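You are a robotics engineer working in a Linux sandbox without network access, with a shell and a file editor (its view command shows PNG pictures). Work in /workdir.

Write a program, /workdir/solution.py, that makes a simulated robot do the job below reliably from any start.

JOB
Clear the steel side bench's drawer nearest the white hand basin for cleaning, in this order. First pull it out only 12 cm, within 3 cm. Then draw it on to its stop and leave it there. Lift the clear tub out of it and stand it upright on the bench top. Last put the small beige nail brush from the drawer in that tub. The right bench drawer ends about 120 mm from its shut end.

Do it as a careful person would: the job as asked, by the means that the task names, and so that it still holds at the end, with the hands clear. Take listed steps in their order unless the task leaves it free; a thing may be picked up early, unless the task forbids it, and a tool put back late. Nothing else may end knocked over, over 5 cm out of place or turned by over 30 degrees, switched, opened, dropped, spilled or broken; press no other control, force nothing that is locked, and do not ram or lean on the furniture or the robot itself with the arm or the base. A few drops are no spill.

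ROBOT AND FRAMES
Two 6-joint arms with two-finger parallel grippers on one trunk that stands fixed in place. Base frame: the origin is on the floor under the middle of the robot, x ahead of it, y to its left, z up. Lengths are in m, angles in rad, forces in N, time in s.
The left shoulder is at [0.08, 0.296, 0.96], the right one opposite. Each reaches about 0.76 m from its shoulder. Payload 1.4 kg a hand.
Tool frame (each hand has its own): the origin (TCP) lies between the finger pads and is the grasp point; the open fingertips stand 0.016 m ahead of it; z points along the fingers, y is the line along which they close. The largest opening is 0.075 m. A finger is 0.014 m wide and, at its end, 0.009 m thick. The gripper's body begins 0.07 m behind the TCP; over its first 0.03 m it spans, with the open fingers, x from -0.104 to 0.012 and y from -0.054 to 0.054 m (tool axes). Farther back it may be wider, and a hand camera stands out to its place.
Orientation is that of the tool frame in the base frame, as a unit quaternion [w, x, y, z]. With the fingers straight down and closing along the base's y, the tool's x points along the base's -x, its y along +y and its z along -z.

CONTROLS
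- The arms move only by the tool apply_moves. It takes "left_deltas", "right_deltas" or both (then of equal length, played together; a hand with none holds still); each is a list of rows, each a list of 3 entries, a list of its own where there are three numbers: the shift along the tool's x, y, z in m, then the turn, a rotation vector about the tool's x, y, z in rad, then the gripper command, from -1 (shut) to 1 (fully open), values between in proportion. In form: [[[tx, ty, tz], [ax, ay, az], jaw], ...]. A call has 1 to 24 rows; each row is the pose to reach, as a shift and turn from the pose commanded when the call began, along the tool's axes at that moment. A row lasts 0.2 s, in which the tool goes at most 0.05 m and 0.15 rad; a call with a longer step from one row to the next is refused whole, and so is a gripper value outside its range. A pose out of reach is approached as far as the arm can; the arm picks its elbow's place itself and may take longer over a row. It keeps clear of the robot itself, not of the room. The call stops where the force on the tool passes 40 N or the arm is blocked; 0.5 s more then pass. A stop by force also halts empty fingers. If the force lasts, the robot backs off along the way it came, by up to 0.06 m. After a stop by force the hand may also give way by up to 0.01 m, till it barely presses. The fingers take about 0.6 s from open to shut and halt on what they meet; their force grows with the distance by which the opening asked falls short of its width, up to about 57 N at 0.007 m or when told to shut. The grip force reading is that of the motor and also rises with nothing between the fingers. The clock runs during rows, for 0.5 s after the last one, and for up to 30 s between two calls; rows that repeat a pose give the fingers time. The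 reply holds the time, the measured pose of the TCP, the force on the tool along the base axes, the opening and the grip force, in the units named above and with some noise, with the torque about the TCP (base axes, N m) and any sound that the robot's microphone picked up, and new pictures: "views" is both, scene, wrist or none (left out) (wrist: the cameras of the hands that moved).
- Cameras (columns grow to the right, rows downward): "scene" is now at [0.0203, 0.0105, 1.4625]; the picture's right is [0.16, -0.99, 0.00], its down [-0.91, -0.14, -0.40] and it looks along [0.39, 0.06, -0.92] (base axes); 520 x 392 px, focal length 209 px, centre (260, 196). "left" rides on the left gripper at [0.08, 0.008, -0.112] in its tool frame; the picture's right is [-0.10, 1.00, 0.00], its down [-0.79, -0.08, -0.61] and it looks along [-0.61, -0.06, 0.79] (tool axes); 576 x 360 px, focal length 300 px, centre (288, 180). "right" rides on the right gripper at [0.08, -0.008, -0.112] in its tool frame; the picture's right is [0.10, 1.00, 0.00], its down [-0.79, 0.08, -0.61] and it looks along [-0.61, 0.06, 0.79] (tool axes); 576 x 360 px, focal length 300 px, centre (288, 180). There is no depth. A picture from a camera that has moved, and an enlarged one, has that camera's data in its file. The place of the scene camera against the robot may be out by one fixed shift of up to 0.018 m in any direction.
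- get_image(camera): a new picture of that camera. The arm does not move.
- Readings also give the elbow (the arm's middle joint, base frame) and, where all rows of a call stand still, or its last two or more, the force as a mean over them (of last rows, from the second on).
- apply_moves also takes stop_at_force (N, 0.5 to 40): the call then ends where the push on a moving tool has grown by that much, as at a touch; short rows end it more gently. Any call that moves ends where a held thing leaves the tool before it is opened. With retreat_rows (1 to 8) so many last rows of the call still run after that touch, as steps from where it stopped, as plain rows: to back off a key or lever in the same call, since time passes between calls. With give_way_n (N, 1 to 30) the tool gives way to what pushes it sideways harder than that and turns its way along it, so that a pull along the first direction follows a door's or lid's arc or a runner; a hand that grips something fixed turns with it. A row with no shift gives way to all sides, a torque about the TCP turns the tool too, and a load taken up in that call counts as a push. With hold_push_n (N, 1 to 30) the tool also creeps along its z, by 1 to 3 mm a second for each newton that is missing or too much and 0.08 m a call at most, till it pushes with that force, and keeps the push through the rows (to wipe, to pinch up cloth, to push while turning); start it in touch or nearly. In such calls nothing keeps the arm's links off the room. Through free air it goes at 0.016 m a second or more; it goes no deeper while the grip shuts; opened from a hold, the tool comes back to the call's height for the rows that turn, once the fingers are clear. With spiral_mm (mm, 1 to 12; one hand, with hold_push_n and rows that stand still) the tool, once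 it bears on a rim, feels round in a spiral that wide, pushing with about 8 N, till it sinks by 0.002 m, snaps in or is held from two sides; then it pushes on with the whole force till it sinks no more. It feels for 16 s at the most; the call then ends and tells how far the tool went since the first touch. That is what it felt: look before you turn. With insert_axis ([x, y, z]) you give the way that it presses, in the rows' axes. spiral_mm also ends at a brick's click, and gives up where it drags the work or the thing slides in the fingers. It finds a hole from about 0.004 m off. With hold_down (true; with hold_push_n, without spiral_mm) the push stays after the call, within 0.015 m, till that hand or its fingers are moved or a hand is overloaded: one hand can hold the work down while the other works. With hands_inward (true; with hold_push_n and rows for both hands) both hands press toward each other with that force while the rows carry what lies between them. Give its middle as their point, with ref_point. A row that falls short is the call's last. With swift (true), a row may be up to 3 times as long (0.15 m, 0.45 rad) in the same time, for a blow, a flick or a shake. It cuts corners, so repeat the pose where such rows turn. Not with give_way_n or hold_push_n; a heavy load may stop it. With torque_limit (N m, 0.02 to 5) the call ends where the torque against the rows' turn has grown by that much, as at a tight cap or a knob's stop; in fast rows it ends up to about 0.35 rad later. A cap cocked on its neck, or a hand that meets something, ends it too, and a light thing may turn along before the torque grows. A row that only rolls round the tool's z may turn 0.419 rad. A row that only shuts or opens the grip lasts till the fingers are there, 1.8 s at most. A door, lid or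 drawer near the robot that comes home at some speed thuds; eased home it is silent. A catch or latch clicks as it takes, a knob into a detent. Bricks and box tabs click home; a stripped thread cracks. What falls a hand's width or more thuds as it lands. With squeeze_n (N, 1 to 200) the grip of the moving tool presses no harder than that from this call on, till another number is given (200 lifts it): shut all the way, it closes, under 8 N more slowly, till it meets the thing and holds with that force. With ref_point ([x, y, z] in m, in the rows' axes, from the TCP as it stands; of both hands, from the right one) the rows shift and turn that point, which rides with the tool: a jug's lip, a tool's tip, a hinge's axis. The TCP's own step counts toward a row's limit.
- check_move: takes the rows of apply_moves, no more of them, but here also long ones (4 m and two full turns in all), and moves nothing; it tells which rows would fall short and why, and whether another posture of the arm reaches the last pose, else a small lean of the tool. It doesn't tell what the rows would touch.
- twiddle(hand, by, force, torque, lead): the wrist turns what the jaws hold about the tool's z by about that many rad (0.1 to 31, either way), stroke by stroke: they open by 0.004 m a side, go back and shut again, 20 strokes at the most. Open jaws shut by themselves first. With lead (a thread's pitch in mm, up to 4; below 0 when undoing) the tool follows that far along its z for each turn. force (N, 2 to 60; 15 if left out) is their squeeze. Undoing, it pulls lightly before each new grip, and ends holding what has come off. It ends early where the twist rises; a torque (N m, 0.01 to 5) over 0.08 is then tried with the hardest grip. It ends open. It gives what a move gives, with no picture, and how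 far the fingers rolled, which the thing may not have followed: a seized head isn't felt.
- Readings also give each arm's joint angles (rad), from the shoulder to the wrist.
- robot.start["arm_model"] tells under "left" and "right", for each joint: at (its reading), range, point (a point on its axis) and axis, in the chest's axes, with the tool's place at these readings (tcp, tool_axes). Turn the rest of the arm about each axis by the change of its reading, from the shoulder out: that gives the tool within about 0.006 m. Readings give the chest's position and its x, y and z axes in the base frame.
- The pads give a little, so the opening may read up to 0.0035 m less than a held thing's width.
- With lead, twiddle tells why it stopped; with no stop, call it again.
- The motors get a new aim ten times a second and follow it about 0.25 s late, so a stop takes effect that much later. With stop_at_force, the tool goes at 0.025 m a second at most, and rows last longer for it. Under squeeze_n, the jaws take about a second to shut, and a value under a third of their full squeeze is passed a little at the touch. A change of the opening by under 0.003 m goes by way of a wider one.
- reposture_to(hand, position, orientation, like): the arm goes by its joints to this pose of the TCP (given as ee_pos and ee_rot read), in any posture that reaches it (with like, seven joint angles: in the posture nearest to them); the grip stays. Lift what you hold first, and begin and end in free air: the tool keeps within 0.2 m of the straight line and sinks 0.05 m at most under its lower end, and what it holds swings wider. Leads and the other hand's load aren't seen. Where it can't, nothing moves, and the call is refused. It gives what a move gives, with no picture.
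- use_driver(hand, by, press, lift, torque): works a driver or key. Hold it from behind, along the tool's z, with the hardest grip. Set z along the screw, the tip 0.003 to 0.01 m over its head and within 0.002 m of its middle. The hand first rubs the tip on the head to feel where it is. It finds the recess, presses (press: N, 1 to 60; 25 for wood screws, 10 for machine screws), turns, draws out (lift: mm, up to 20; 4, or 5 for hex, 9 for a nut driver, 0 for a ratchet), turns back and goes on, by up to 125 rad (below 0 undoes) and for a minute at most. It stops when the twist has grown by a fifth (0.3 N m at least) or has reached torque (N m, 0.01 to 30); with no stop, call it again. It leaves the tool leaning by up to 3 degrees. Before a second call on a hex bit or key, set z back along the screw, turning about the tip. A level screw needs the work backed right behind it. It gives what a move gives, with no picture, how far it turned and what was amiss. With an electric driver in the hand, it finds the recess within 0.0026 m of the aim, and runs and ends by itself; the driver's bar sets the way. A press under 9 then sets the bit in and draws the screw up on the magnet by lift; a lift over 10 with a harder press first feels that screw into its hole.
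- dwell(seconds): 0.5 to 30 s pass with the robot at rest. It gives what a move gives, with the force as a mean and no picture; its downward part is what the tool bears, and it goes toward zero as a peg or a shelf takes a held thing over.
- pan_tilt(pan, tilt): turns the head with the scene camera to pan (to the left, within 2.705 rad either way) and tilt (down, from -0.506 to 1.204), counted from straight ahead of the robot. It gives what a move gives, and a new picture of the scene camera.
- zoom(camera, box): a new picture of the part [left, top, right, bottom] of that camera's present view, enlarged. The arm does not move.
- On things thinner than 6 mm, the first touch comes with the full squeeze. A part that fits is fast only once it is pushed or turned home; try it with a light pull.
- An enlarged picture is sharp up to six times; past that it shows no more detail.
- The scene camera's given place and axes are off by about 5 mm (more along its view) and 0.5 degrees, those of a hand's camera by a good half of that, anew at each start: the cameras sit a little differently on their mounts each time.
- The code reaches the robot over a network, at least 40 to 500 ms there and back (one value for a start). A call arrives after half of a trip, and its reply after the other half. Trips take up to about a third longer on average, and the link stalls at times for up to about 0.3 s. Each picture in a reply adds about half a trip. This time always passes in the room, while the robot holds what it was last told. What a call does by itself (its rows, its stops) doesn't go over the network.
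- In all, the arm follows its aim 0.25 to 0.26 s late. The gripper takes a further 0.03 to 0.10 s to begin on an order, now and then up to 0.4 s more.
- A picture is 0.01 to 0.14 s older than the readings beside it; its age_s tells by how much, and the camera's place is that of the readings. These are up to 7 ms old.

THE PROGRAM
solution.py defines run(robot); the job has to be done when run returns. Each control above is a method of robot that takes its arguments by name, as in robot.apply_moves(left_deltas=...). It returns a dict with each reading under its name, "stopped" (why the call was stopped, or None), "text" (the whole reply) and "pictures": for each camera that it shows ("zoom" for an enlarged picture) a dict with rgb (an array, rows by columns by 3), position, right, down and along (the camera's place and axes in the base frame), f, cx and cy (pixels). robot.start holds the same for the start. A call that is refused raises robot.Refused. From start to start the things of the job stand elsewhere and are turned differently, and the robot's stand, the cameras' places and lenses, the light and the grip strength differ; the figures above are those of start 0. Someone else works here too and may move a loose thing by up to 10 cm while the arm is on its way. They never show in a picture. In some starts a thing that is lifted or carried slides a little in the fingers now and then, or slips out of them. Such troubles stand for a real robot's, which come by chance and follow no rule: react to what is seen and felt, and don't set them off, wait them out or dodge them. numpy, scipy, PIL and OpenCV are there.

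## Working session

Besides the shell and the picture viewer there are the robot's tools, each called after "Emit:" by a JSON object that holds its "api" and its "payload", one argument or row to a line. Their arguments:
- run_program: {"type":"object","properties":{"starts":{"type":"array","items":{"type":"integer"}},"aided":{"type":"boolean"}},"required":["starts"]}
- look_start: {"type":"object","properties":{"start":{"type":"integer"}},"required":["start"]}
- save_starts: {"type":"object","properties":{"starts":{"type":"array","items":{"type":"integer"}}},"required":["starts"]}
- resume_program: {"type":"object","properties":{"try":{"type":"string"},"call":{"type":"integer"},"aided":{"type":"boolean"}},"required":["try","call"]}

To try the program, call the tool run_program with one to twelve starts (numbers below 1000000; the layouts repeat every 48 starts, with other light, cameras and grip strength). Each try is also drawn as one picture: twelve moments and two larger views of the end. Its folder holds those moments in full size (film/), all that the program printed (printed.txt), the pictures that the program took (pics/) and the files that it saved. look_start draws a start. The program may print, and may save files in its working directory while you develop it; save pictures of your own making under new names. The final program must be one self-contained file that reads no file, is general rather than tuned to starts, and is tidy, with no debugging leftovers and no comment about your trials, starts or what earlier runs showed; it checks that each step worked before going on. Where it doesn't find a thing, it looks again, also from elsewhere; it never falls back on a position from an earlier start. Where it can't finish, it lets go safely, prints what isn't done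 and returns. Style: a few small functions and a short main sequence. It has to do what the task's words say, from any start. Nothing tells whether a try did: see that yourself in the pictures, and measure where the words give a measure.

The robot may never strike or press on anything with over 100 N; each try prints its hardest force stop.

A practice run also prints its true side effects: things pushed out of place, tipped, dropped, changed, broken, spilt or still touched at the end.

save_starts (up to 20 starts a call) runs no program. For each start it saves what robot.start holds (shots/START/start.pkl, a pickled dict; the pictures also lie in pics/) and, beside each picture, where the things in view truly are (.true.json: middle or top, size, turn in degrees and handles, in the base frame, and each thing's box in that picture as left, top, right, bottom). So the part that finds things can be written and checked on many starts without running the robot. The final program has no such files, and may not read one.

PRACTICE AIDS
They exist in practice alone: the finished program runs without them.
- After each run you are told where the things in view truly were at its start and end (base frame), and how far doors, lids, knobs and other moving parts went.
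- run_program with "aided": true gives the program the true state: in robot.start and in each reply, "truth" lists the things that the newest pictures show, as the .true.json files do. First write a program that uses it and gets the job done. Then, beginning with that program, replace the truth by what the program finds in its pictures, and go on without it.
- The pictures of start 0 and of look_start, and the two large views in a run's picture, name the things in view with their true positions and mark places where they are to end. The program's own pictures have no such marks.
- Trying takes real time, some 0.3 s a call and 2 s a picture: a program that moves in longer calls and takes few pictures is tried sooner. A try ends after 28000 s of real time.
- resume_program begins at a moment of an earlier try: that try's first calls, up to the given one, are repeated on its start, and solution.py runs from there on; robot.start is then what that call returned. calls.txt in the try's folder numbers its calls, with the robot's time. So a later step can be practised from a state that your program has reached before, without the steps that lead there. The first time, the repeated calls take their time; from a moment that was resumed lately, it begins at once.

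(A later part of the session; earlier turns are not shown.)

Emit:
{"api": "run_program", "payload": {
  "starts": [136,137,138,139,140,141,142,143,144,145,146,147]
}}

```text
start 136: the program ran to its end; ended at 436 s after 143 calls; force stops 0; side effects: none; picture: runs/034_start136/film.png
truly, at the start (base frame, m): right bench drawer middle [0.858, 0.142, 0.714], slid to 0.0 (shut 0.0, open 0.36); steel pan middle [0.567, 0.422, 0.91], turned -45.0 degrees; middle bench drawer middle [0.571, 0.429, 0.714], slid to 0.0 (shut 0.0, open 0.36)
truly, at the end (base frame, m): right bench drawer middle [0.603, -0.112, 0.714], slid to 0.3598 (shut 0.0, open 0.36); clear tub middle [0.69, 0.135, 0.91], turned -152.0 degrees; side bench top [0.615, 0.544, 0.86], turned -135.0 degrees; nail brush middle [0.709, 0.117, 0.882], turned -146.0 degrees; flour scoop middle [0.395, 0.591, 0.887], turned -43.0 degrees; steel pan middle [0.567, 0.422, 0.91], turned -45.0 degrees; tray of chicken breast middle [0.233, 0.752, 0.884], turned -47.0 degrees; middle bench drawer middle [0.571, 0.429, 0.714], slid to 0.0 (shut 0.0, open 0.36)
truly, parts that move: right bench drawer slides from 0 (shut) to 360 (open) mm: 0 at the start, 0 to 360 on the way, 359.8 at the end; middle bench drawer slides from 0 (shut) to 360 (open) mm: 0 at the start, 0 to 0 on the way, 0 at the end
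Done.

start 137: the program ran to its end; ended at 348 s after 121 calls; force stops 0; side effects: none; picture: runs/034_start137/film.png
truly, at the start (base frame, m): right bench drawer middle [0.752, 0.178, 0.714], slid to 0.0 (shut 0.0, open 0.36); steel pan middle [0.461, 0.457, 0.91], turned -45.0 degrees; middle bench drawer middle [0.465, 0.465, 0.714], slid to 0.0 (shut 0.0, open 0.36)
truly, at the end (base frame, m): right bench drawer middle [0.497, -0.077, 0.714], slid to 0.36 (shut 0.0, open 0.36); clear tub middle [0.608, 0.181, 0.91], turned 65.0 degrees; side bench top [0.509, 0.58, 0.86], turned -135.0 degrees; nail brush middle [0.598, 0.162, 0.881], turned 17.0 degrees; steel pan middle [0.461, 0.457, 0.91], turned -45.0 degrees; flour scoop middle [0.289, 0.626, 0.887], turned -43.0 degrees; middle bench drawer middle [0.465, 0.465, 0.714], slid to 0.0 (shut 0.0, open 0.36)
truly, parts that move: right bench drawer slides from 0 (shut) to 360 (open) mm: 0 at the start, 0 to 360 on the way, 360 at the end; middle bench drawer slides from 0 (shut) to 360 (open) mm: 0 at the start, 0 to 0 on the way, 0 at the end; double wall unit light button slides from 0 (shut) to 2 (open) mm: -0 at the start, -0 to -0 on the way, -0 at the end
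Done.

start 138: the program ran to its end; ended at 313 s after 129 calls; force stops 0; side effects: none; picture: runs/034_start138/film.png
truly, at the start (base frame, m): right bench drawer middle [0.787, 0.284, 0.714], slid to 0.0 (shut 0.0, open 0.36); steel pan middle [0.496, 0.563, 0.91], turned -45.0 degrees; middle bench drawer middle [0.5, 0.571, 0.714], slid to 0.0 (shut 0.0, open 0.36); flour scoop middle [0.325, 0.732, 0.887], turned -43.0 degrees
truly, at the end (base frame, m): right bench drawer middle [0.533, 0.029, 0.714], slid to 0.3598 (shut 0.0, open 0.36); clear tub middle [0.699, 0.251, 0.91], turned 112.0 degrees; nail brush middle [0.662, 0.276, 0.909], turned 70.0 degrees; steel pan middle [0.496, 0.563, 0.91], turned -45.0 degrees; middle bench drawer middle [0.5, 0.571, 0.714], slid to 0.0 (shut 0.0, open 0.36)
truly, parts that move: right bench drawer slides from 0 (shut) to 360 (open) mm: 0 at the start, 0 to 360 on the way, 359.8 at the end; middle bench drawer slides from 0 (shut) to 360 (open) mm: 0 at the start, 0 to 0 on the way, 0 at the end
Trouble while trying to stand the tub on the bench top: the left arm was stopped (stopped in row 16 (left hand): the held thing left the tool; the commanded pose is now the measured one)
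Done.

start 139: the program ran to its end; ended at 402 s after 144 calls; force stops 0; side effects: none; picture: runs/034_start139/film.png
truly, at the start (base frame, m): right bench drawer middle [0.822, 0.178, 0.714], slid to 0.0 (shut 0.0, open 0.36); steel pan middle [0.532, 0.457, 0.91], turned -45.0 degrees; middle bench drawer middle [0.535, 0.465, 0.714], slid to 0.0 (shut 0.0, open 0.36)
truly, at the end (base frame, m): right bench drawer middle [0.568, -0.077, 0.714], slid to 0.3599 (shut 0.0, open 0.36); clear tub middle [0.691, 0.166, 0.91], turned 30.0 degrees; side bench top [0.58, 0.58, 0.86], turned -135.0 degrees; nail brush middle [0.68, 0.174, 0.882], turned 19.0 degrees; steel pan middle [0.532, 0.457, 0.91], turned -45.0 degrees; flour scoop middle [0.36, 0.626, 0.887], turned -43.0 degrees; middle bench drawer middle [0.535, 0.465, 0.714], slid to 0.0 (shut 0.0, open 0.36)
truly, parts that move: right bench drawer slides from 0 (shut) to 360 (open) mm: 0 at the start, 0 to 360 on the way, 359.9 at the end; middle bench drawer slides from 0 (shut) to 360 (open) mm: 0 at the start, 0 to 0 on the way, 0 at the end
Done.

start 140: the program ran to its end; ended at 468 s after 149 calls; force stops 0; side effects: none; picture: runs/034_start140/film.png
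truly, at the start (base frame, m): right bench drawer middle [0.929, 0.001, 0.714], slid to 0.0 (shut 0.0, open 0.36); side bench top [0.686, 0.403, 0.86], turned -135.0 degrees; flour scoop middle [0.466, 0.45, 0.887], turned -43.0 degrees; tray of chicken breast middle [0.304, 0.61, 0.884], turned -47.0 degrees; left bench drawer middle [0.354, 0.575, 0.714], slid to 0.0 (shut 0.0, open 0.36); steel pan middle [0.638, 0.28, 0.91], turned -45.0 degrees; middle bench drawer middle [0.641, 0.288, 0.714], slid to 0.0 (shut 0.0, open 0.36)
truly, at the end (base frame, m): right bench drawer middle [0.674, -0.254, 0.714], slid to 0.3599 (shut 0.0, open 0.36); clear tub middle [0.791, -0.044, 0.91], turned -92.0 degrees; side bench top [0.686, 0.403, 0.86], turned -135.0 degrees; nail brush middle [0.803, -0.043, 0.882], turned -129.0 degrees; flour scoop middle [0.466, 0.45, 0.887], turned -43.0 degrees; tray of chicken breast middle [0.304, 0.61, 0.884], turned -47.0 degrees; left bench drawer middle [0.354, 0.575, 0.714], slid to 0.0 (shut 0.0, open 0.36); steel pan middle [0.638, 0.28, 0.91], turned -45.0 degrees
truly, parts that move: right bench drawer slides from 0 (shut) to 360 (open) mm: 0 at the start, 0 to 360 on the way, 359.9 at the end; left bench drawer slides from 0 (shut) to 360 (open) mm: 0 at the start, 0 to 0 on the way, 0 at the end; middle bench drawer slides from 0 (shut) to 360 (open) mm: 0 at the start, 0 to 0 on the way, 0 at the end
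Trouble while trying to put the brush in the tub: the right arm was stopped (stopped in row 14 (right hand): the held thing left the tool; the commanded pose is now the measured one)
Done.

start 141: the program ran to its end; ended at 252 s after 102 calls; force stops 0; side effects: none; picture: runs/034_start141/film.png
truly, at the start (base frame, m): right bench drawer middle [0.787, 0.142, 0.714], slid to 0.0 (shut 0.0, open 0.36); steel pan middle [0.496, 0.422, 0.91], turned -45.0 degrees; middle bench drawer middle [0.5, 0.429, 0.714], slid to 0.0 (shut 0.0, open 0.36)
truly, at the end (base frame, m): right bench drawer middle [0.533, -0.112, 0.714], slid to 0.36 (shut 0.0, open 0.36); clear tub middle [0.666, 0.13, 0.91], turned -106.0 degrees; side bench top [0.544, 0.544, 0.86], turned -135.0 degrees; nail brush middle [0.663, 0.117, 0.909], turned -138.0 degrees; steel pan middle [0.496, 0.422, 0.91], turned -45.0 degrees; flour scoop middle [0.325, 0.591, 0.887], turned -43.0 degrees; tray of chicken breast middle [0.162, 0.752, 0.884], turned -47.0 degrees; middle bench drawer middle [0.5, 0.429, 0.714], slid to 0.0 (shut 0.0, open 0.36)
truly, parts that move: right bench drawer slides from 0 (shut) to 360 (open) mm: 0 at the start, 0 to 360 on the way, 360 at the end; middle bench drawer slides from 0 (shut) to 360 (open) mm: 0 at the start, 0 to 0 on the way, 0 at the end; double wall unit light button slides from 0 (shut) to 2 (open) mm: -0 at the start, -0 to -0 on the way, -0 at the end
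Done.

start 142: the program ran to its end; ended at 383 s after 147 calls; force stops 0; side effects: none; picture: runs/034_start142/film.png
truly, at the start (base frame, m): right bench drawer middle [0.787, 0.142, 0.714], slid to 0.0 (shut 0.0, open 0.36); steel pan middle [0.496, 0.422, 0.91], turned -45.0 degrees; middle bench drawer middle [0.5, 0.429, 0.714], slid to 0.0 (shut 0.0, open 0.36)
truly, at the end (base frame, m): right bench drawer middle [0.533, -0.112, 0.714], slid to 0.3595 (shut 0.0, open 0.36); clear tub middle [0.634, 0.139, 0.91], turned 57.0 degrees; side bench top [0.544, 0.544, 0.86], turned -135.0 degrees; nail brush middle [0.614, 0.161, 0.881], turned -126.0 degrees; steel pan middle [0.496, 0.422, 0.91], turned -45.0 degrees; flour scoop middle [0.325, 0.591, 0.887], turned -43.0 degrees; tray of chicken breast middle [0.162, 0.752, 0.884], turned -47.0 degrees; middle bench drawer middle [0.5, 0.429, 0.714], slid to 0.0 (shut 0.0, open 0.36)
truly, parts that move: right bench drawer slides from 0 (shut) to 360 (open) mm: 0 at the start, 0 to 360 on the way, 359.5 at the end; middle bench drawer slides from 0 (shut) to 360 (open) mm: 0 at the start, 0 to 0 on the way, 0 at the end; double wall unit light button slides from 0 (shut) to 2 (open) mm: -0 at the start, -0 to -0 on the way, -0 at the end
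Trouble while trying to stand the tub on the bench top: the right arm was stopped (stopped in row 14 (right hand): the held thing left the tool; the commanded pose is now the measured one)
Done.

start 143: the program ran to its end; ended at 435 s after 148 calls; force stops 0; side effects: none; picture: runs/034_start143/film.png
truly, at the start (base frame, m): right bench drawer middle [0.822, 0.178, 0.714], slid to 0.0 (shut 0.0, open 0.36); steel pan middle [0.532, 0.457, 0.91], turned -45.0 degrees; middle bench drawer middle [0.535, 0.465, 0.714], slid to 0.0 (shut 0.0, open 0.36)
truly, at the end (base frame, m): right bench drawer middle [0.568, -0.077, 0.714], slid to 0.36 (shut 0.0, open 0.36); clear tub middle [0.687, 0.185, 0.91], turned -31.0 degrees; side bench top [0.58, 0.58, 0.86], turned -135.0 degrees; nail brush middle [0.686, 0.183, 0.882], turned 159.0 degrees; steel pan middle [0.532, 0.457, 0.91], turned -45.0 degrees; flour scoop middle [0.36, 0.626, 0.887], turned -43.0 degrees; middle bench drawer middle [0.535, 0.465, 0.714], slid to 0.0 (shut 0.0, open 0.36)
truly, parts that move: right bench drawer slides from 0 (shut) to 360 (open) mm: 0 at the start, 0 to 360 on the way, 360 at the end; middle bench drawer slides from 0 (shut) to 360 (open) mm: 0 at the start, 0 to 0 on the way, 0 at the end
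Done.

start 144: the program ran to its end; ended at 421 s after 154 calls; force stops 0; side effects: none; picture: runs/034_start144/film.png
truly, at the start (base frame, m): right bench drawer middle [0.787, 0.142, 0.714], slid to 0.0 (shut 0.0, open 0.36); steel pan middle [0.496, 0.422, 0.91], turned -45.0 degrees; middle bench drawer middle [0.5, 0.429, 0.714], slid to 0.0 (shut 0.0, open 0.36)
truly, at the end (base frame, m): right bench drawer middle [0.533, -0.112, 0.714], slid to 0.3599 (shut 0.0, open 0.36); clear tub middle [0.657, 0.146, 0.91], turned -30.0 degrees; side bench top [0.544, 0.544, 0.86], turned -135.0 degrees; nail brush middle [0.648, 0.12, 0.882], turned 158.0 degrees; steel pan middle [0.496, 0.422, 0.91], turned -45.0 degrees; flour scoop middle [0.325, 0.591, 0.887], turned -43.0 degrees; middle bench drawer middle [0.5, 0.429, 0.714], slid to 0.0 (shut 0.0, open 0.36); tray of chicken breast middle [0.162, 0.752, 0.884], turned -47.0 degrees; tea towel middle [0.669, 0.684, 0.863]
truly, parts that move: right bench drawer slides from 0 (shut) to 360 (open) mm: 0 at the start, 0 to 360 on the way, 359.9 at the end; middle bench drawer slides from 0 (shut) to 360 (open) mm: 0 at the start, 0 to 0 on the way, 0 at the end; double wall unit light button slides from 0 (shut) to 2 (open) mm: -0 at the start, -0 to -0 on the way, -0 at the end
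Trouble while trying to stand the tub on the bench top: the fingers missed the tub
Done.

start 145: the program ran to its end; ended at 280 s after 100 calls; force stops 0; side effects: none; picture: runs/034_start145/film.png
truly, at the start (base frame, m): right bench drawer middle [0.822, 0.178, 0.714], slid to 0.0 (shut 0.0, open 0.36); steel pan middle [0.532, 0.457, 0.91], turned -45.0 degrees; middle bench drawer middle [0.535, 0.465, 0.714], slid to 0.0 (shut 0.0, open 0.36)
truly, at the end (base frame, m): right bench drawer middle [0.568, -0.077, 0.714], slid to 0.36 (shut 0.0, open 0.36); clear tub middle [0.661, 0.162, 0.91], turned -77.0 degrees; side bench top [0.58, 0.58, 0.86], turned -135.0 degrees; nail brush middle [0.673, 0.127, 0.882], turned 12.0 degrees; steel pan middle [0.532, 0.457, 0.91], turned -45.0 degrees; flour scoop middle [0.36, 0.626, 0.887], turned -43.0 degrees; middle bench drawer middle [0.535, 0.465, 0.714], slid to 0.0 (shut 0.0, open 0.36)
truly, parts that move: right bench drawer slides from 0 (shut) to 360 (open) mm: 0 at the start, 0 to 360 on the way, 360 at the end; middle bench drawer slides from 0 (shut) to 360 (open) mm: 0 at the start, 0 to 0 on the way, 0 at the end
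Done.

start 146: the program ran to its end; ended at 261 s after 105 calls; force stops 0; side effects: none; picture: runs/034_start146/film.png
truly, at the start (base frame, m): right bench drawer middle [0.787, 0.213, 0.714], slid to 0.0 (shut 0.0, open 0.36); steel pan middle [0.496, 0.492, 0.91], turned -45.0 degrees; middle bench drawer middle [0.5, 0.5, 0.714], slid to 0.0 (shut 0.0, open 0.36)
truly, at the end (base frame, m): right bench drawer middle [0.533, -0.042, 0.714], slid to 0.36 (shut 0.0, open 0.36); clear tub middle [0.633, 0.207, 0.91], turned 105.0 degrees; side bench top [0.544, 0.615, 0.86], turned -135.0 degrees; nail brush middle [0.644, 0.172, 0.881], turned -162.0 degrees; steel pan middle [0.496, 0.492, 0.91], turned -45.0 degrees; flour scoop middle [0.325, 0.662, 0.887], turned -43.0 degrees; middle bench drawer middle [0.5, 0.5, 0.714], slid to 0.0 (shut 0.0, open 0.36)
truly, parts that move: right bench drawer slides from 0 (shut) to 360 (open) mm: 0 at the start, 0 to 360 on the way, 360 at the end; middle bench drawer slides from 0 (shut) to 360 (open) mm: 0 at the start, 0 to 0 on the way, 0 at the end
Done.

start 147: the program ran to its end; ended at 249 s after 98 calls; force stops 0; side effects: none; picture: runs/034_start147/film.png
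truly, at the start (base frame, m): right bench drawer middle [0.787, 0.213, 0.714], slid to 0.0 (shut 0.0, open 0.36); steel pan middle [0.496, 0.492, 0.91], turned -45.0 degrees; middle bench drawer middle [0.5, 0.5, 0.714], slid to 0.0 (shut 0.0, open 0.36)
truly, at the end (base frame, m): right bench drawer middle [0.533, -0.042, 0.714], slid to 0.36 (shut 0.0, open 0.36); clear tub middle [0.658, 0.229, 0.91], turned 165.0 degrees; side bench top [0.544, 0.615, 0.86], turned -135.0 degrees; nail brush middle [0.673, 0.254, 0.881], turned -170.0 degrees; steel pan middle [0.496, 0.492, 0.91], turned -45.0 degrees; flour scoop middle [0.325, 0.662, 0.887], turned -43.0 degrees; middle bench drawer middle [0.5, 0.5, 0.714], slid to 0.0 (shut 0.0, open 0.36)
truly, parts that move: right bench drawer slides from 0 (shut) to 360 (open) mm: 0 at the start, 0 to 360 on the way, 360 at the end; middle bench drawer slides from 0 (shut) to 360 (open) mm: 0 at the start, 0 to 0 on the way, 0 at the end
Done.
```

```bash
cd /workdir; cat dev/first.py dev/ends.py | head -60; python3 dev/first.py 034; python3 dev/ends.py 034
```

```text
import sys, glob, json, numpy as np, cv2
from PIL import Image
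sys.path.insert(0, '/workdir/dev')
exec(open('/workdir/dev/final_a.py').read())
def pic(p):
    d = json.load(open(p[:-4] + '.json')); d = d.get('camera', d)
    d['rgb'] = np.array(Image.open(p).convert('RGB')); return d
tiles = []
for run_ in sorted(glob.glob('/workdir/runs/%s_*' % sys.argv[1])):
    zs = sorted(glob.glob(run_ + '/pics/*_zoom.png'))
    p0, p1 = pic(zs[0]), pic(zs[1])
    shown, bench = bench_in(View(p0))
    c = Correction([0.6] * 3, 0.012, 0.03)
    v = View(p0, bench); c.register(v, np.eye(3), np.tile(v.place, (3, 1)), 0.0)
    v = View(p1, bench); c.register(v, np.eye(3), np.tile(v.place, (3, 1)), 0.0)
    s, out = drawer_in(v)
    print(run_[-8:], 'first pull %.0f mm (support %.0f)' % (1000 * out, s))
    im = v.rgb.copy()
    for o, col in ((0.09, (0, 128, 255)), (0.12, (0, 255, 0)), (0.15, (255, 0, 0))):
        for u in (-0.2, 0.2):
            a, b = v.pixel(np.array([(u, FACE - o, PANEL), (u * 1.15, FACE - o, PANEL)]))
            cv2.line(im, a.round().astype(int).tolist(), b.round().astype(int).tolist(), col, 1)
    x, y = v.pixel(np.array([0, -0.08, 0.8])).astype(int)
    im = cv2.copyMakeBorder(im, 150, 150, 150, 150, cv2.BORDER_CONSTANT)[y:y + 300, x:x + 300]
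    cv2.putText(im, run_[-3:], (5, 20), 0, 0.6, (255, 255, 0), 2); tiles.append(im)
while len(tiles) % 4: tiles.append(0 * tiles[0])
Image.fromarray(np.vstack([np.hstack(tiles[i:i + 4]) for i in range(0, len(tiles), 4)])).save('/workdir/view/first.png')
import sys, glob, json, numpy as np, cv2
from PIL import Image
exec(open('/workdir/dev/final_a.py').read())
def pic(p):
    d = json.load(open(p[:-4] + '.json')); d['rgb'] = np.array(Image.open(p).convert('RGB')); return d
tiles = []
for run_ in sorted(glob.glob('/workdir/runs/%s_*' % sys.argv[1])):
    zs = sorted(glob.glob(run_ + '/pics/*_zoom.png'))
    shown, bench = bench_in(View(pic(zs[0])))
    v = View(pic(zs[-2]), bench)
    x, y = v.pixel(np.array([-0.07, 0.1, 0.9])).astype(int)
    im = cv2.copyMakeBorder(v.rgb, 150, 150, 150, 150, cv2.BORDER_CONSTANT)[y + 50:y + 250, x + 50:x + 250]
    im = cv2.resize(im, (320, 320), interpolation=cv2.INTER_CUBIC)
    cv2.putText(im, run_[-3:], (5, 20), 0, 0.6, (255, 255, 0), 2); tiles.append(im)
while len(tiles) % 4: tiles.append(0 * tiles[0])
Image.fromarray(np.vstack([np.hstack(tiles[i:i + 4]) for i in range(0, len(tiles), 4)])).save('/workdir/view/ends.png')
start136 first pull 122 mm (support 45)
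start137 first pull 120 mm (support 48)
start138 first pull 120 mm (support 43)
start139 first pull 120 mm (support 48)
start140 first pull 124 mm (support 52)
start141 first pull 120 mm (support 44)
start142 first pull 120 mm (support 46)
start143 first pull 118 mm (support 31)
start144 first pull 118 mm (support 49)
start145 first pull 116 mm (support 46)
start146 first pull 122 mm (support 55)
start147 first pull 120 mm (support 46)
```

Emit:
{"api": "run_program", "payload": {
  "starts": [148,149,150,151,152,153,154,155,156,157,158,159]
}}

```text
start 148: the program ran to its end; ended at 274 s after 103 calls; force stops 0; side effects: none; picture: runs/035_start148/film.png
truly, at the start (base frame, m): right bench drawer middle [0.787, 0.142, 0.714], slid to 0.0 (shut 0.0, open 0.36); steel pan middle [0.496, 0.422, 0.91], turned -45.0 degrees; middle bench drawer middle [0.5, 0.429, 0.714], slid to 0.0 (shut 0.0, open 0.36)
truly, at the end (base frame, m): right bench drawer middle [0.533, -0.112, 0.714], slid to 0.3598 (shut 0.0, open 0.36); clear tub middle [0.655, 0.122, 0.91], turned -73.0 degrees; side bench top [0.544, 0.544, 0.86], turned -135.0 degrees; nail brush middle [0.665, 0.127, 0.881], turned -176.0 degrees; steel pan middle [0.496, 0.422, 0.91], turned -45.0 degrees; flour scoop middle [0.325, 0.591, 0.887], turned -43.0 degrees; tray of chicken breast middle [0.162, 0.752, 0.884], turned -47.0 degrees; middle bench drawer middle [0.5, 0.429, 0.714], slid to 0.0 (shut 0.0, open 0.36)
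truly, parts that move: right bench drawer slides from 0 (shut) to 360 (open) mm: 0 at the start, 0 to 360 on the way, 359.8 at the end; middle bench drawer slides from 0 (shut) to 360 (open) mm: 0 at the start, 0 to 0 on the way, 0 at the end; double wall unit light button slides from 0 (shut) to 2 (open) mm: -0 at the start, -0 to -0 on the way, -0 at the end
Done.

start 149: the program ran to its end; ended at 369 s after 138 calls; force stops 0; side effects: none; picture: runs/035_start149/film.png
truly, at the start (base frame, m): right bench drawer middle [0.822, 0.107, 0.714], slid to 0.0 (shut 0.0, open 0.36); steel pan middle [0.532, 0.386, 0.91], turned -45.0 degrees; middle bench drawer middle [0.535, 0.394, 0.714], slid to 0.0 (shut 0.0, open 0.36)
truly, at the end (base frame, m): right bench drawer middle [0.568, -0.148, 0.714], slid to 0.3599 (shut 0.0, open 0.36); clear tub middle [0.664, 0.111, 0.91], turned -36.0 degrees; side bench top [0.58, 0.509, 0.86], turned -135.0 degrees; nail brush middle [0.671, 0.085, 0.881], turned 9.0 degrees; flour scoop middle [0.36, 0.556, 0.887], turned -43.0 degrees; steel pan middle [0.532, 0.386, 0.91], turned -45.0 degrees; middle bench drawer middle [0.535, 0.394, 0.714], slid to 0.0 (shut 0.0, open 0.36); left bench drawer middle [0.248, 0.681, 0.714], slid to 0.0 (shut 0.0, open 0.36)
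truly, parts that move: right bench drawer slides from 0 (shut) to 360 (open) mm: 0 at the start, 0 to 360 on the way, 359.9 at the end; middle bench drawer slides from 0 (shut) to 360 (open) mm: 0 at the start, 0 to 0 on the way, 0 at the end; left bench drawer slides from 0 (shut) to 360 (open) mm: 0 at the start, 0 to 0 on the way, 0 at the end; double wall unit light button slides from 0 (shut) to 2 (open) mm: -0 at the start, -0 to -0 on the way, -0 at the end
Trouble while trying to put the brush in the tub: the fingers missed the brush
Done.

start 150: the program ran to its end; ended at 270 s after 100 calls; force stops 0; side effects: none; picture: runs/035_start150/film.png
truly, at the start (base frame, m): right bench drawer middle [0.787, 0.142, 0.714], slid to 0.0 (shut 0.0, open 0.36); steel pan middle [0.496, 0.422, 0.91], turned -45.0 degrees; middle bench drawer middle [0.5, 0.429, 0.714], slid to 0.0 (shut 0.0, open 0.36)
truly, at the end (base frame, m): right bench drawer middle [0.533, -0.112, 0.714], slid to 0.3599 (shut 0.0, open 0.36); clear tub middle [0.597, 0.151, 0.91], turned -165.0 degrees; side bench top [0.544, 0.544, 0.86], turned -135.0 degrees; nail brush middle [0.588, 0.168, 0.881], turned 35.0 degrees; flour scoop middle [0.325, 0.591, 0.887], turned -43.0 degrees; steel pan middle [0.496, 0.422, 0.91], turned -45.0 degrees; middle bench drawer middle [0.5, 0.429, 0.714], slid to 0.0 (shut 0.0, open 0.36)
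truly, parts that move: right bench drawer slides from 0 (shut) to 360 (open) mm: 0 at the start, 0 to 360 on the way, 359.9 at the end; middle bench drawer slides from 0 (shut) to 360 (open) mm: 0 at the start, 0 to 0 on the way, 0 at the end
Done.

start 151: the program ran to its end; ended at 255 s after 105 calls; force stops 0; side effects: none; picture: runs/035_start151/film.png
truly, at the start (base frame, m): right bench drawer middle [0.787, 0.142, 0.714], slid to 0.0 (shut 0.0, open 0.36); steel pan middle [0.496, 0.422, 0.91], turned -45.0 degrees; middle bench drawer middle [0.5, 0.429, 0.714], slid to 0.0 (shut 0.0, open 0.36)
truly, at the end (base frame, m): right bench drawer middle [0.533, -0.112, 0.714], slid to 0.36 (shut 0.0, open 0.36); clear tub middle [0.651, 0.146, 0.91], turned 148.0 degrees; side bench top [0.544, 0.544, 0.86], turned -135.0 degrees; nail brush middle [0.638, 0.114, 0.882], turned -24.0 degrees; steel pan middle [0.496, 0.422, 0.91], turned -45.0 degrees; flour scoop middle [0.325, 0.591, 0.887], turned -43.0 degrees; tray of chicken breast middle [0.162, 0.752, 0.884], turned -47.0 degrees; middle bench drawer middle [0.5, 0.429, 0.714], slid to 0.0 (shut 0.0, open 0.36); tea towel middle [0.669, 0.684, 0.863]
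truly, parts that move: right bench drawer slides from 0 (shut) to 360 (open) mm: 0 at the start, 0 to 360 on the way, 360 at the end; middle bench drawer slides from 0 (shut) to 360 (open) mm: 0 at the start, 0 to 0 on the way, 0 at the end; double wall unit light button slides from 0 (shut) to 2 (open) mm: -0 at the start, -0 to -0 on the way, -0 at the end
Done.

start 152: the program ran to its end; ended at 467 s after 149 calls; force stops 0; side effects: none; picture: runs/035_start152/film.png
truly, at the start (base frame, m): right bench drawer middle [0.822, 0.178, 0.714], slid to 0.0 (shut 0.0, open 0.36); steel pan middle [0.532, 0.457, 0.91], turned -45.0 degrees; middle bench drawer middle [0.535, 0.465, 0.714], slid to 0.0 (shut 0.0, open 0.36)
truly, at the end (base frame, m): right bench drawer middle [0.568, -0.077, 0.714], slid to 0.36 (shut 0.0, open 0.36); clear tub middle [0.68, 0.18, 0.91], turned -110.0 degrees; side bench top [0.58, 0.58, 0.86], turned -135.0 degrees; nail brush middle [0.689, 0.172, 0.881], turned -140.0 degrees; flour scoop middle [0.36, 0.626, 0.887], turned -43.0 degrees; steel pan middle [0.532, 0.457, 0.91], turned -45.0 degrees; tray of chicken breast middle [0.198, 0.787, 0.884], turned -47.0 degrees; middle bench drawer middle [0.535, 0.465, 0.714], slid to 0.0 (shut 0.0, open 0.36)
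truly, parts that move: right bench drawer slides from 0 (shut) to 360 (open) mm: 0 at the start, 0 to 360 on the way, 360 at the end; middle bench drawer slides from 0 (shut) to 360 (open) mm: 0 at the start, 0 to 0 on the way, 0 at the end
Trouble while trying to put the brush in the tub: the left arm was stopped (stopped in row 13 (left hand): the held thing left the tool; the commanded pose is now the measured one)
Done.

start 153: the program ran to its end; ended at 305 s after 102 calls; force stops 0; side effects: none; picture: runs/035_start153/film.png
truly, at the start (base frame, m): right bench drawer middle [0.787, 0.142, 0.714], slid to 0.0 (shut 0.0, open 0.36); steel pan middle [0.496, 0.422, 0.91], turned -45.0 degrees; middle bench drawer middle [0.5, 0.429, 0.714], slid to 0.0 (shut 0.0, open 0.36)
truly, at the end (base frame, m): right bench drawer middle [0.533, -0.112, 0.714], slid to 0.36 (shut 0.0, open 0.36); clear tub middle [0.662, 0.163, 0.91], turned -179.0 degrees; side bench top [0.544, 0.544, 0.86], turned -135.0 degrees; nail brush middle [0.636, 0.185, 0.907], turned -93.0 degrees; steel pan middle [0.496, 0.422, 0.91], turned -45.0 degrees; flour scoop middle [0.325, 0.591, 0.887], turned -43.0 degrees; middle bench drawer middle [0.5, 0.429, 0.714], slid to 0.0 (shut 0.0, open 0.36); tray of chicken breast middle [0.162, 0.752, 0.884], turned -47.0 degrees
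truly, parts that move: right bench drawer slides from 0 (shut) to 360 (open) mm: 0 at the start, 0 to 360 on the way, 360 at the end; middle bench drawer slides from 0 (shut) to 360 (open) mm: 0 at the start, 0 to 0 on the way, 0 at the end; double wall unit light button slides from 0 (shut) to 2 (open) mm: -0 at the start, -0 to -0 on the way, -0 at the end
Done.

start 154: the program ran to its end; ended at 403 s after 144 calls; force stops 0; side effects: none; picture: runs/035_start154/film.png
truly, at the start (base frame, m): right bench drawer middle [0.787, 0.213, 0.714], slid to 0.0 (shut 0.0, open 0.36); steel pan middle [0.496, 0.492, 0.91], turned -45.0 degrees; middle bench drawer middle [0.5, 0.5, 0.714], slid to 0.0 (shut 0.0, open 0.36)
truly, at the end (base frame, m): right bench drawer middle [0.533, -0.042, 0.714], slid to 0.36 (shut 0.0, open 0.36); clear tub middle [0.649, 0.22, 0.91], turned -150.0 degrees; side bench top [0.544, 0.615, 0.86], turned -135.0 degrees; nail brush middle [0.675, 0.197, 0.881], turned -137.0 degrees; steel pan middle [0.496, 0.492, 0.91], turned -45.0 degrees; flour scoop middle [0.325, 0.662, 0.887], turned -43.0 degrees; middle bench drawer middle [0.5, 0.5, 0.714], slid to 0.0 (shut 0.0, open 0.36)
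truly, parts that move: right bench drawer slides from 0 (shut) to 360 (open) mm: 0 at the start, 0 to 360 on the way, 360 at the end; middle bench drawer slides from 0 (shut) to 360 (open) mm: 0 at the start, 0 to 0 on the way, 0 at the end
Trouble while trying to stand the tub on the bench top: the tub was moved
Done.

start 155: the program ran to its end; ended at 379 s after 122 calls; force stops 0; side effects: none; picture: runs/035_start155/film.png
truly, at the start (base frame, m): right bench drawer middle [0.787, 0.142, 0.714], slid to 0.0 (shut 0.0, open 0.36); steel pan middle [0.496, 0.422, 0.91], turned -45.0 degrees; middle bench drawer middle [0.5, 0.429, 0.714], slid to 0.0 (shut 0.0, open 0.36)
truly, at the end (base frame, m): right bench drawer middle [0.533, -0.112, 0.714], slid to 0.36 (shut 0.0, open 0.36); clear tub middle [0.703, 0.14, 0.91], turned 25.0 degrees; side bench top [0.544, 0.544, 0.86], turned -135.0 degrees; nail brush middle [0.716, 0.143, 0.881], turned -162.0 degrees; steel pan middle [0.496, 0.422, 0.91], turned -45.0 degrees; flour scoop middle [0.325, 0.591, 0.887], turned -43.0 degrees; middle bench drawer middle [0.5, 0.429, 0.714], slid to 0.0 (shut 0.0, open 0.36); tray of chicken breast middle [0.162, 0.752, 0.884], turned -47.0 degrees
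truly, parts that move: right bench drawer slides from 0 (shut) to 360 (open) mm: 0 at the start, 0 to 360 on the way, 360 at the end; middle bench drawer slides from 0 (shut) to 360 (open) mm: 0 at the start, 0 to 0 on the way, 0 at the end
Done.

start 156: the program ran to its end; ended at 271 s after 101 calls; force stops 0; side effects: none; picture: runs/035_start156/film.png
truly, at the start (base frame, m): right bench drawer middle [0.787, 0.142, 0.714], slid to 0.0 (shut 0.0, open 0.36); steel pan middle [0.496, 0.422, 0.91], turned -45.0 degrees; middle bench drawer middle [0.5, 0.429, 0.714], slid to 0.0 (shut 0.0, open 0.36)
truly, at the end (base frame, m): right bench drawer middle [0.533, -0.112, 0.714], slid to 0.36 (shut 0.0, open 0.36); clear tub middle [0.606, 0.14, 0.91], turned 14.0 degrees; side bench top [0.544, 0.544, 0.86], turned -135.0 degrees; nail brush middle [0.607, 0.154, 0.881], turned 23.0 degrees; steel pan middle [0.496, 0.422, 0.91], turned -45.0 degrees; flour scoop middle [0.325, 0.591, 0.887], turned -43.0 degrees; middle bench drawer middle [0.5, 0.429, 0.714], slid to 0.0 (shut 0.0, open 0.36); tea towel middle [0.669, 0.684, 0.863]
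truly, parts that move: right bench drawer slides from 0 (shut) to 360 (open) mm: 0 at the start, 0 to 360 on the way, 360 at the end; middle bench drawer slides from 0 (shut) to 360 (open) mm: 0 at the start, 0 to 0 on the way, 0 at the end
Done.

start 157: the program ran to its end; ended at 371 s after 120 calls; force stops 0; side effects: none; picture: runs/035_start157/film.png
truly, at the start (base frame, m): right bench drawer middle [0.822, 0.107, 0.714], slid to 0.0 (shut 0.0, open 0.36); steel pan middle [0.532, 0.386, 0.91], turned -45.0 degrees; middle bench drawer middle [0.535, 0.394, 0.714], slid to 0.0 (shut 0.0, open 0.36)
truly, at the end (base frame, m): right bench drawer middle [0.568, -0.148, 0.714], slid to 0.3599 (shut 0.0, open 0.36); clear tub middle [0.707, 0.12, 0.91], turned 133.0 degrees; side bench top [0.58, 0.509, 0.86], turned -135.0 degrees; nail brush middle [0.697, 0.1, 0.882], turned 155.0 degrees; flour scoop middle [0.36, 0.556, 0.887], turned -43.0 degrees; steel pan middle [0.532, 0.386, 0.91], turned -45.0 degrees; tray of chicken breast middle [0.198, 0.716, 0.884], turned -47.0 degrees; middle bench drawer middle [0.535, 0.394, 0.714], slid to 0.0 (shut 0.0, open 0.36); left bench drawer middle [0.248, 0.681, 0.714], slid to 0.0 (shut 0.0, open 0.36)
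truly, parts that move: right bench drawer slides from 0 (shut) to 360 (open) mm: 0 at the start, 0 to 360 on the way, 359.9 at the end; middle bench drawer slides from 0 (shut) to 360 (open) mm: 0 at the start, 0 to 0 on the way, 0 at the end; left bench drawer slides from 0 (shut) to 360 (open) mm: 0 at the start, 0 to 0 on the way, 0 at the end
Done.

start 158: the program ran to its end; ended at 267 s after 104 calls; force stops 0; side effects: none; picture: runs/035_start158/film.png
truly, at the start (base frame, m): right bench drawer middle [0.752, 0.178, 0.714], slid to 0.0 (shut 0.0, open 0.36); steel pan middle [0.461, 0.457, 0.91], turned -45.0 degrees; middle bench drawer middle [0.465, 0.465, 0.714], slid to 0.0 (shut 0.0, open 0.36)
truly, at the end (base frame, m): right bench drawer middle [0.497, -0.077, 0.714], slid to 0.36 (shut 0.0, open 0.36); clear tub middle [0.633, 0.172, 0.91], turned -61.0 degrees; side bench top [0.509, 0.58, 0.86], turned -135.0 degrees; nail brush middle [0.635, 0.156, 0.881], turned -150.0 degrees; steel pan middle [0.461, 0.457, 0.91], turned -45.0 degrees; flour scoop middle [0.289, 0.626, 0.887], turned -43.0 degrees; middle bench drawer middle [0.465, 0.465, 0.714], slid to 0.0 (shut 0.0, open 0.36)
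truly, parts that move: right bench drawer slides from 0 (shut) to 360 (open) mm: 0 at the start, 0 to 360 on the way, 360 at the end; middle bench drawer slides from 0 (shut) to 360 (open) mm: 0 at the start, 0 to 0 on the way, 0 at the end; double wall unit light button slides from 0 (shut) to 2 (open) mm: -0 at the start, -0 to -0 on the way, -0 at the end
Done.

start 159: the program ran to its end; ended at 256 s after 105 calls; force stops 0; side effects: none; picture: runs/035_start159/film.png
truly, at the start (base frame, m): right bench drawer middle [0.787, 0.142, 0.714], slid to 0.0 (shut 0.0, open 0.36); steel pan middle [0.496, 0.422, 0.91], turned -45.0 degrees; middle bench drawer middle [0.5, 0.429, 0.714], slid to 0.0 (shut 0.0, open 0.36)
truly, at the end (base frame, m): right bench drawer middle [0.533, -0.112, 0.714], slid to 0.36 (shut 0.0, open 0.36); clear tub middle [0.639, 0.145, 0.91], turned 53.0 degrees; side bench top [0.544, 0.544, 0.86], turned -135.0 degrees; nail brush middle [0.662, 0.119, 0.881], turned 43.0 degrees; steel pan middle [0.496, 0.422, 0.91], turned -45.0 degrees; flour scoop middle [0.325, 0.591, 0.887], turned -43.0 degrees; tray of chicken breast middle [0.162, 0.752, 0.884], turned -47.0 degrees; middle bench drawer middle [0.5, 0.429, 0.714], slid to 0.0 (shut 0.0, open 0.36)
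truly, parts that move: right bench drawer slides from 0 (shut) to 360 (open) mm: 0 at the start, 0 to 360 on the way, 360 at the end; middle bench drawer slides from 0 (shut) to 360 (open) mm: 0 at the start, 0 to 0 on the way, 0 at the end; double wall unit light button slides from 0 (shut) to 2 (open) mm: -0 at the start, -0 to -0 on the way, -0 at the end
Done.
```

View /workdir/view/ends.png

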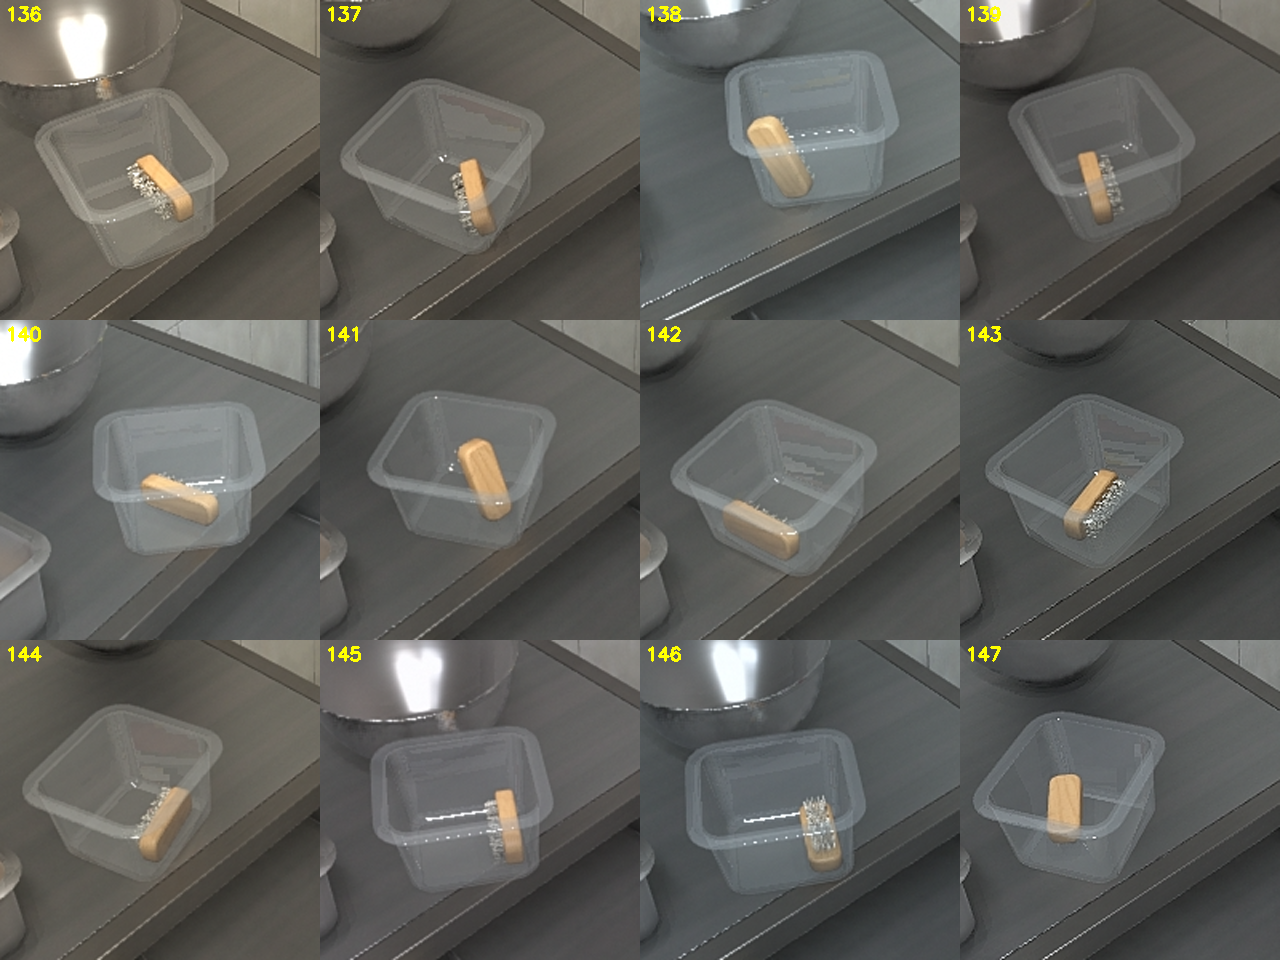

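View /workdir/view/first.png

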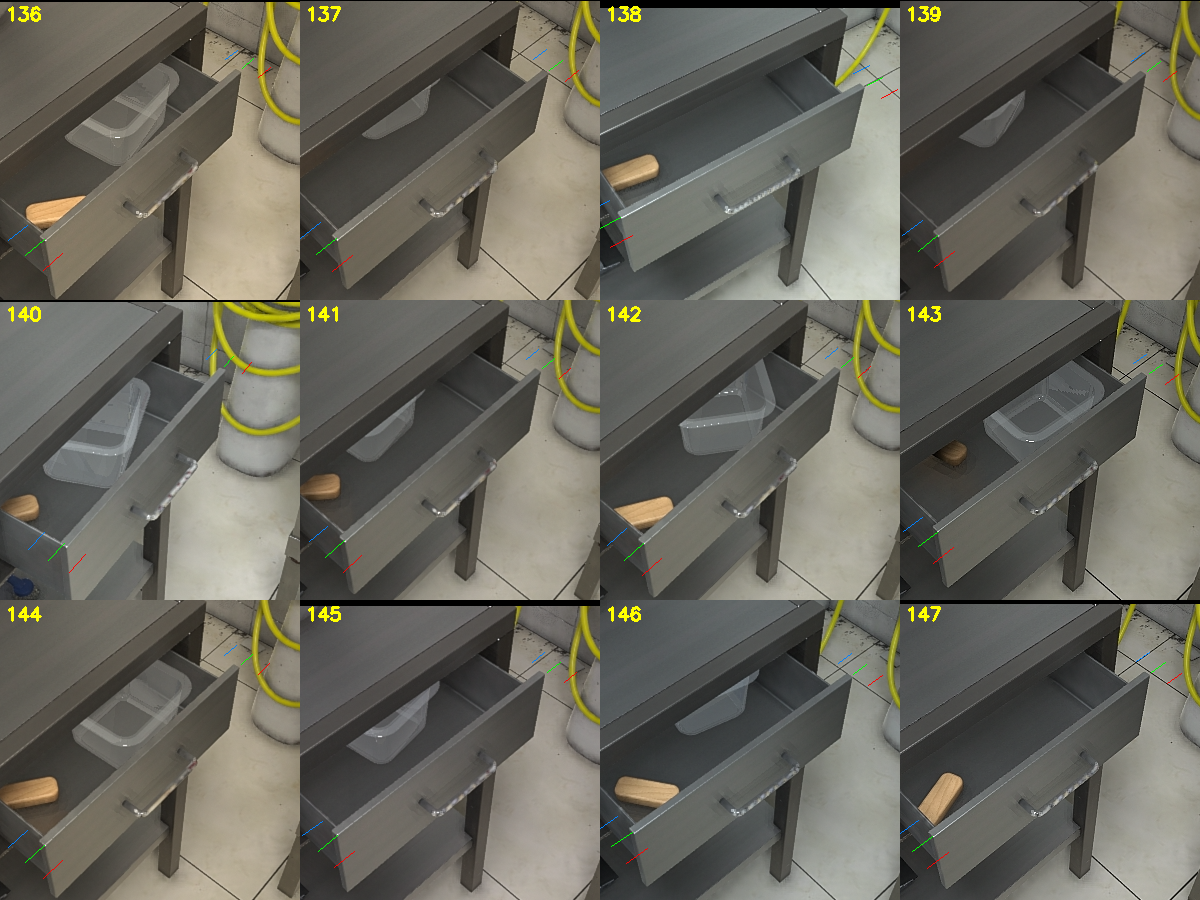

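```bash
cd /workdir; python3 dev/first.py 035 | cut -c6-27 | tr '\n' ';'; python3 dev/ends.py 035; cp view/ends.png view/ends035.png; grep -il "leant\|thud\|crack" runs/03[45]_*/calls.txt runs/03[45]_*/printed.txt; head -c 600 runs/034_start136/calls.txt
```

```text
148 first pull 120 mm ;149 first pull 118 mm ;150 first pull 122 mm ;151 first pull 120 mm ;152 first pull 116 mm ;153 first pull 118 mm ;154 first pull 120 mm ;155 first pull 122 mm ;156 first pull 122 mm ;157 first pull 122 mm ;158 first pull 122 mm ;159 first pull 120 mm ;1 3.5 s pan_tilt
2 4.0 s zoom
3 12.3 s apply_moves
4 14.7 s apply_moves
5 15.7 s reposture_to
6 20.2 s apply_moves
7 21.2 s reposture_to
8 28.2 s apply_moves
9 28.5 s get_image
10 31.4 s apply_moves
11 31.8 s get_image
12 33.2 s apply_moves
13 35.3 s apply_moves
14 37.3 s apply_moves
15 41.1 s apply_moves
16 42.3 s apply_moves
17 43.7 s apply_moves
18 46.2 s apply_moves
19 48.0 s apply_moves
20 55.0 s apply_moves
21 56.1 s reposture_to
22 56.4 s zoom
23 57.1 s zoom
24 63.8 s apply_moves
25 64.1 s get_image
26 66.8 s apply_moves
27 67.2 s get_image
28 68.7 s apply_moves
29 70.5 s apply_moves
30
```

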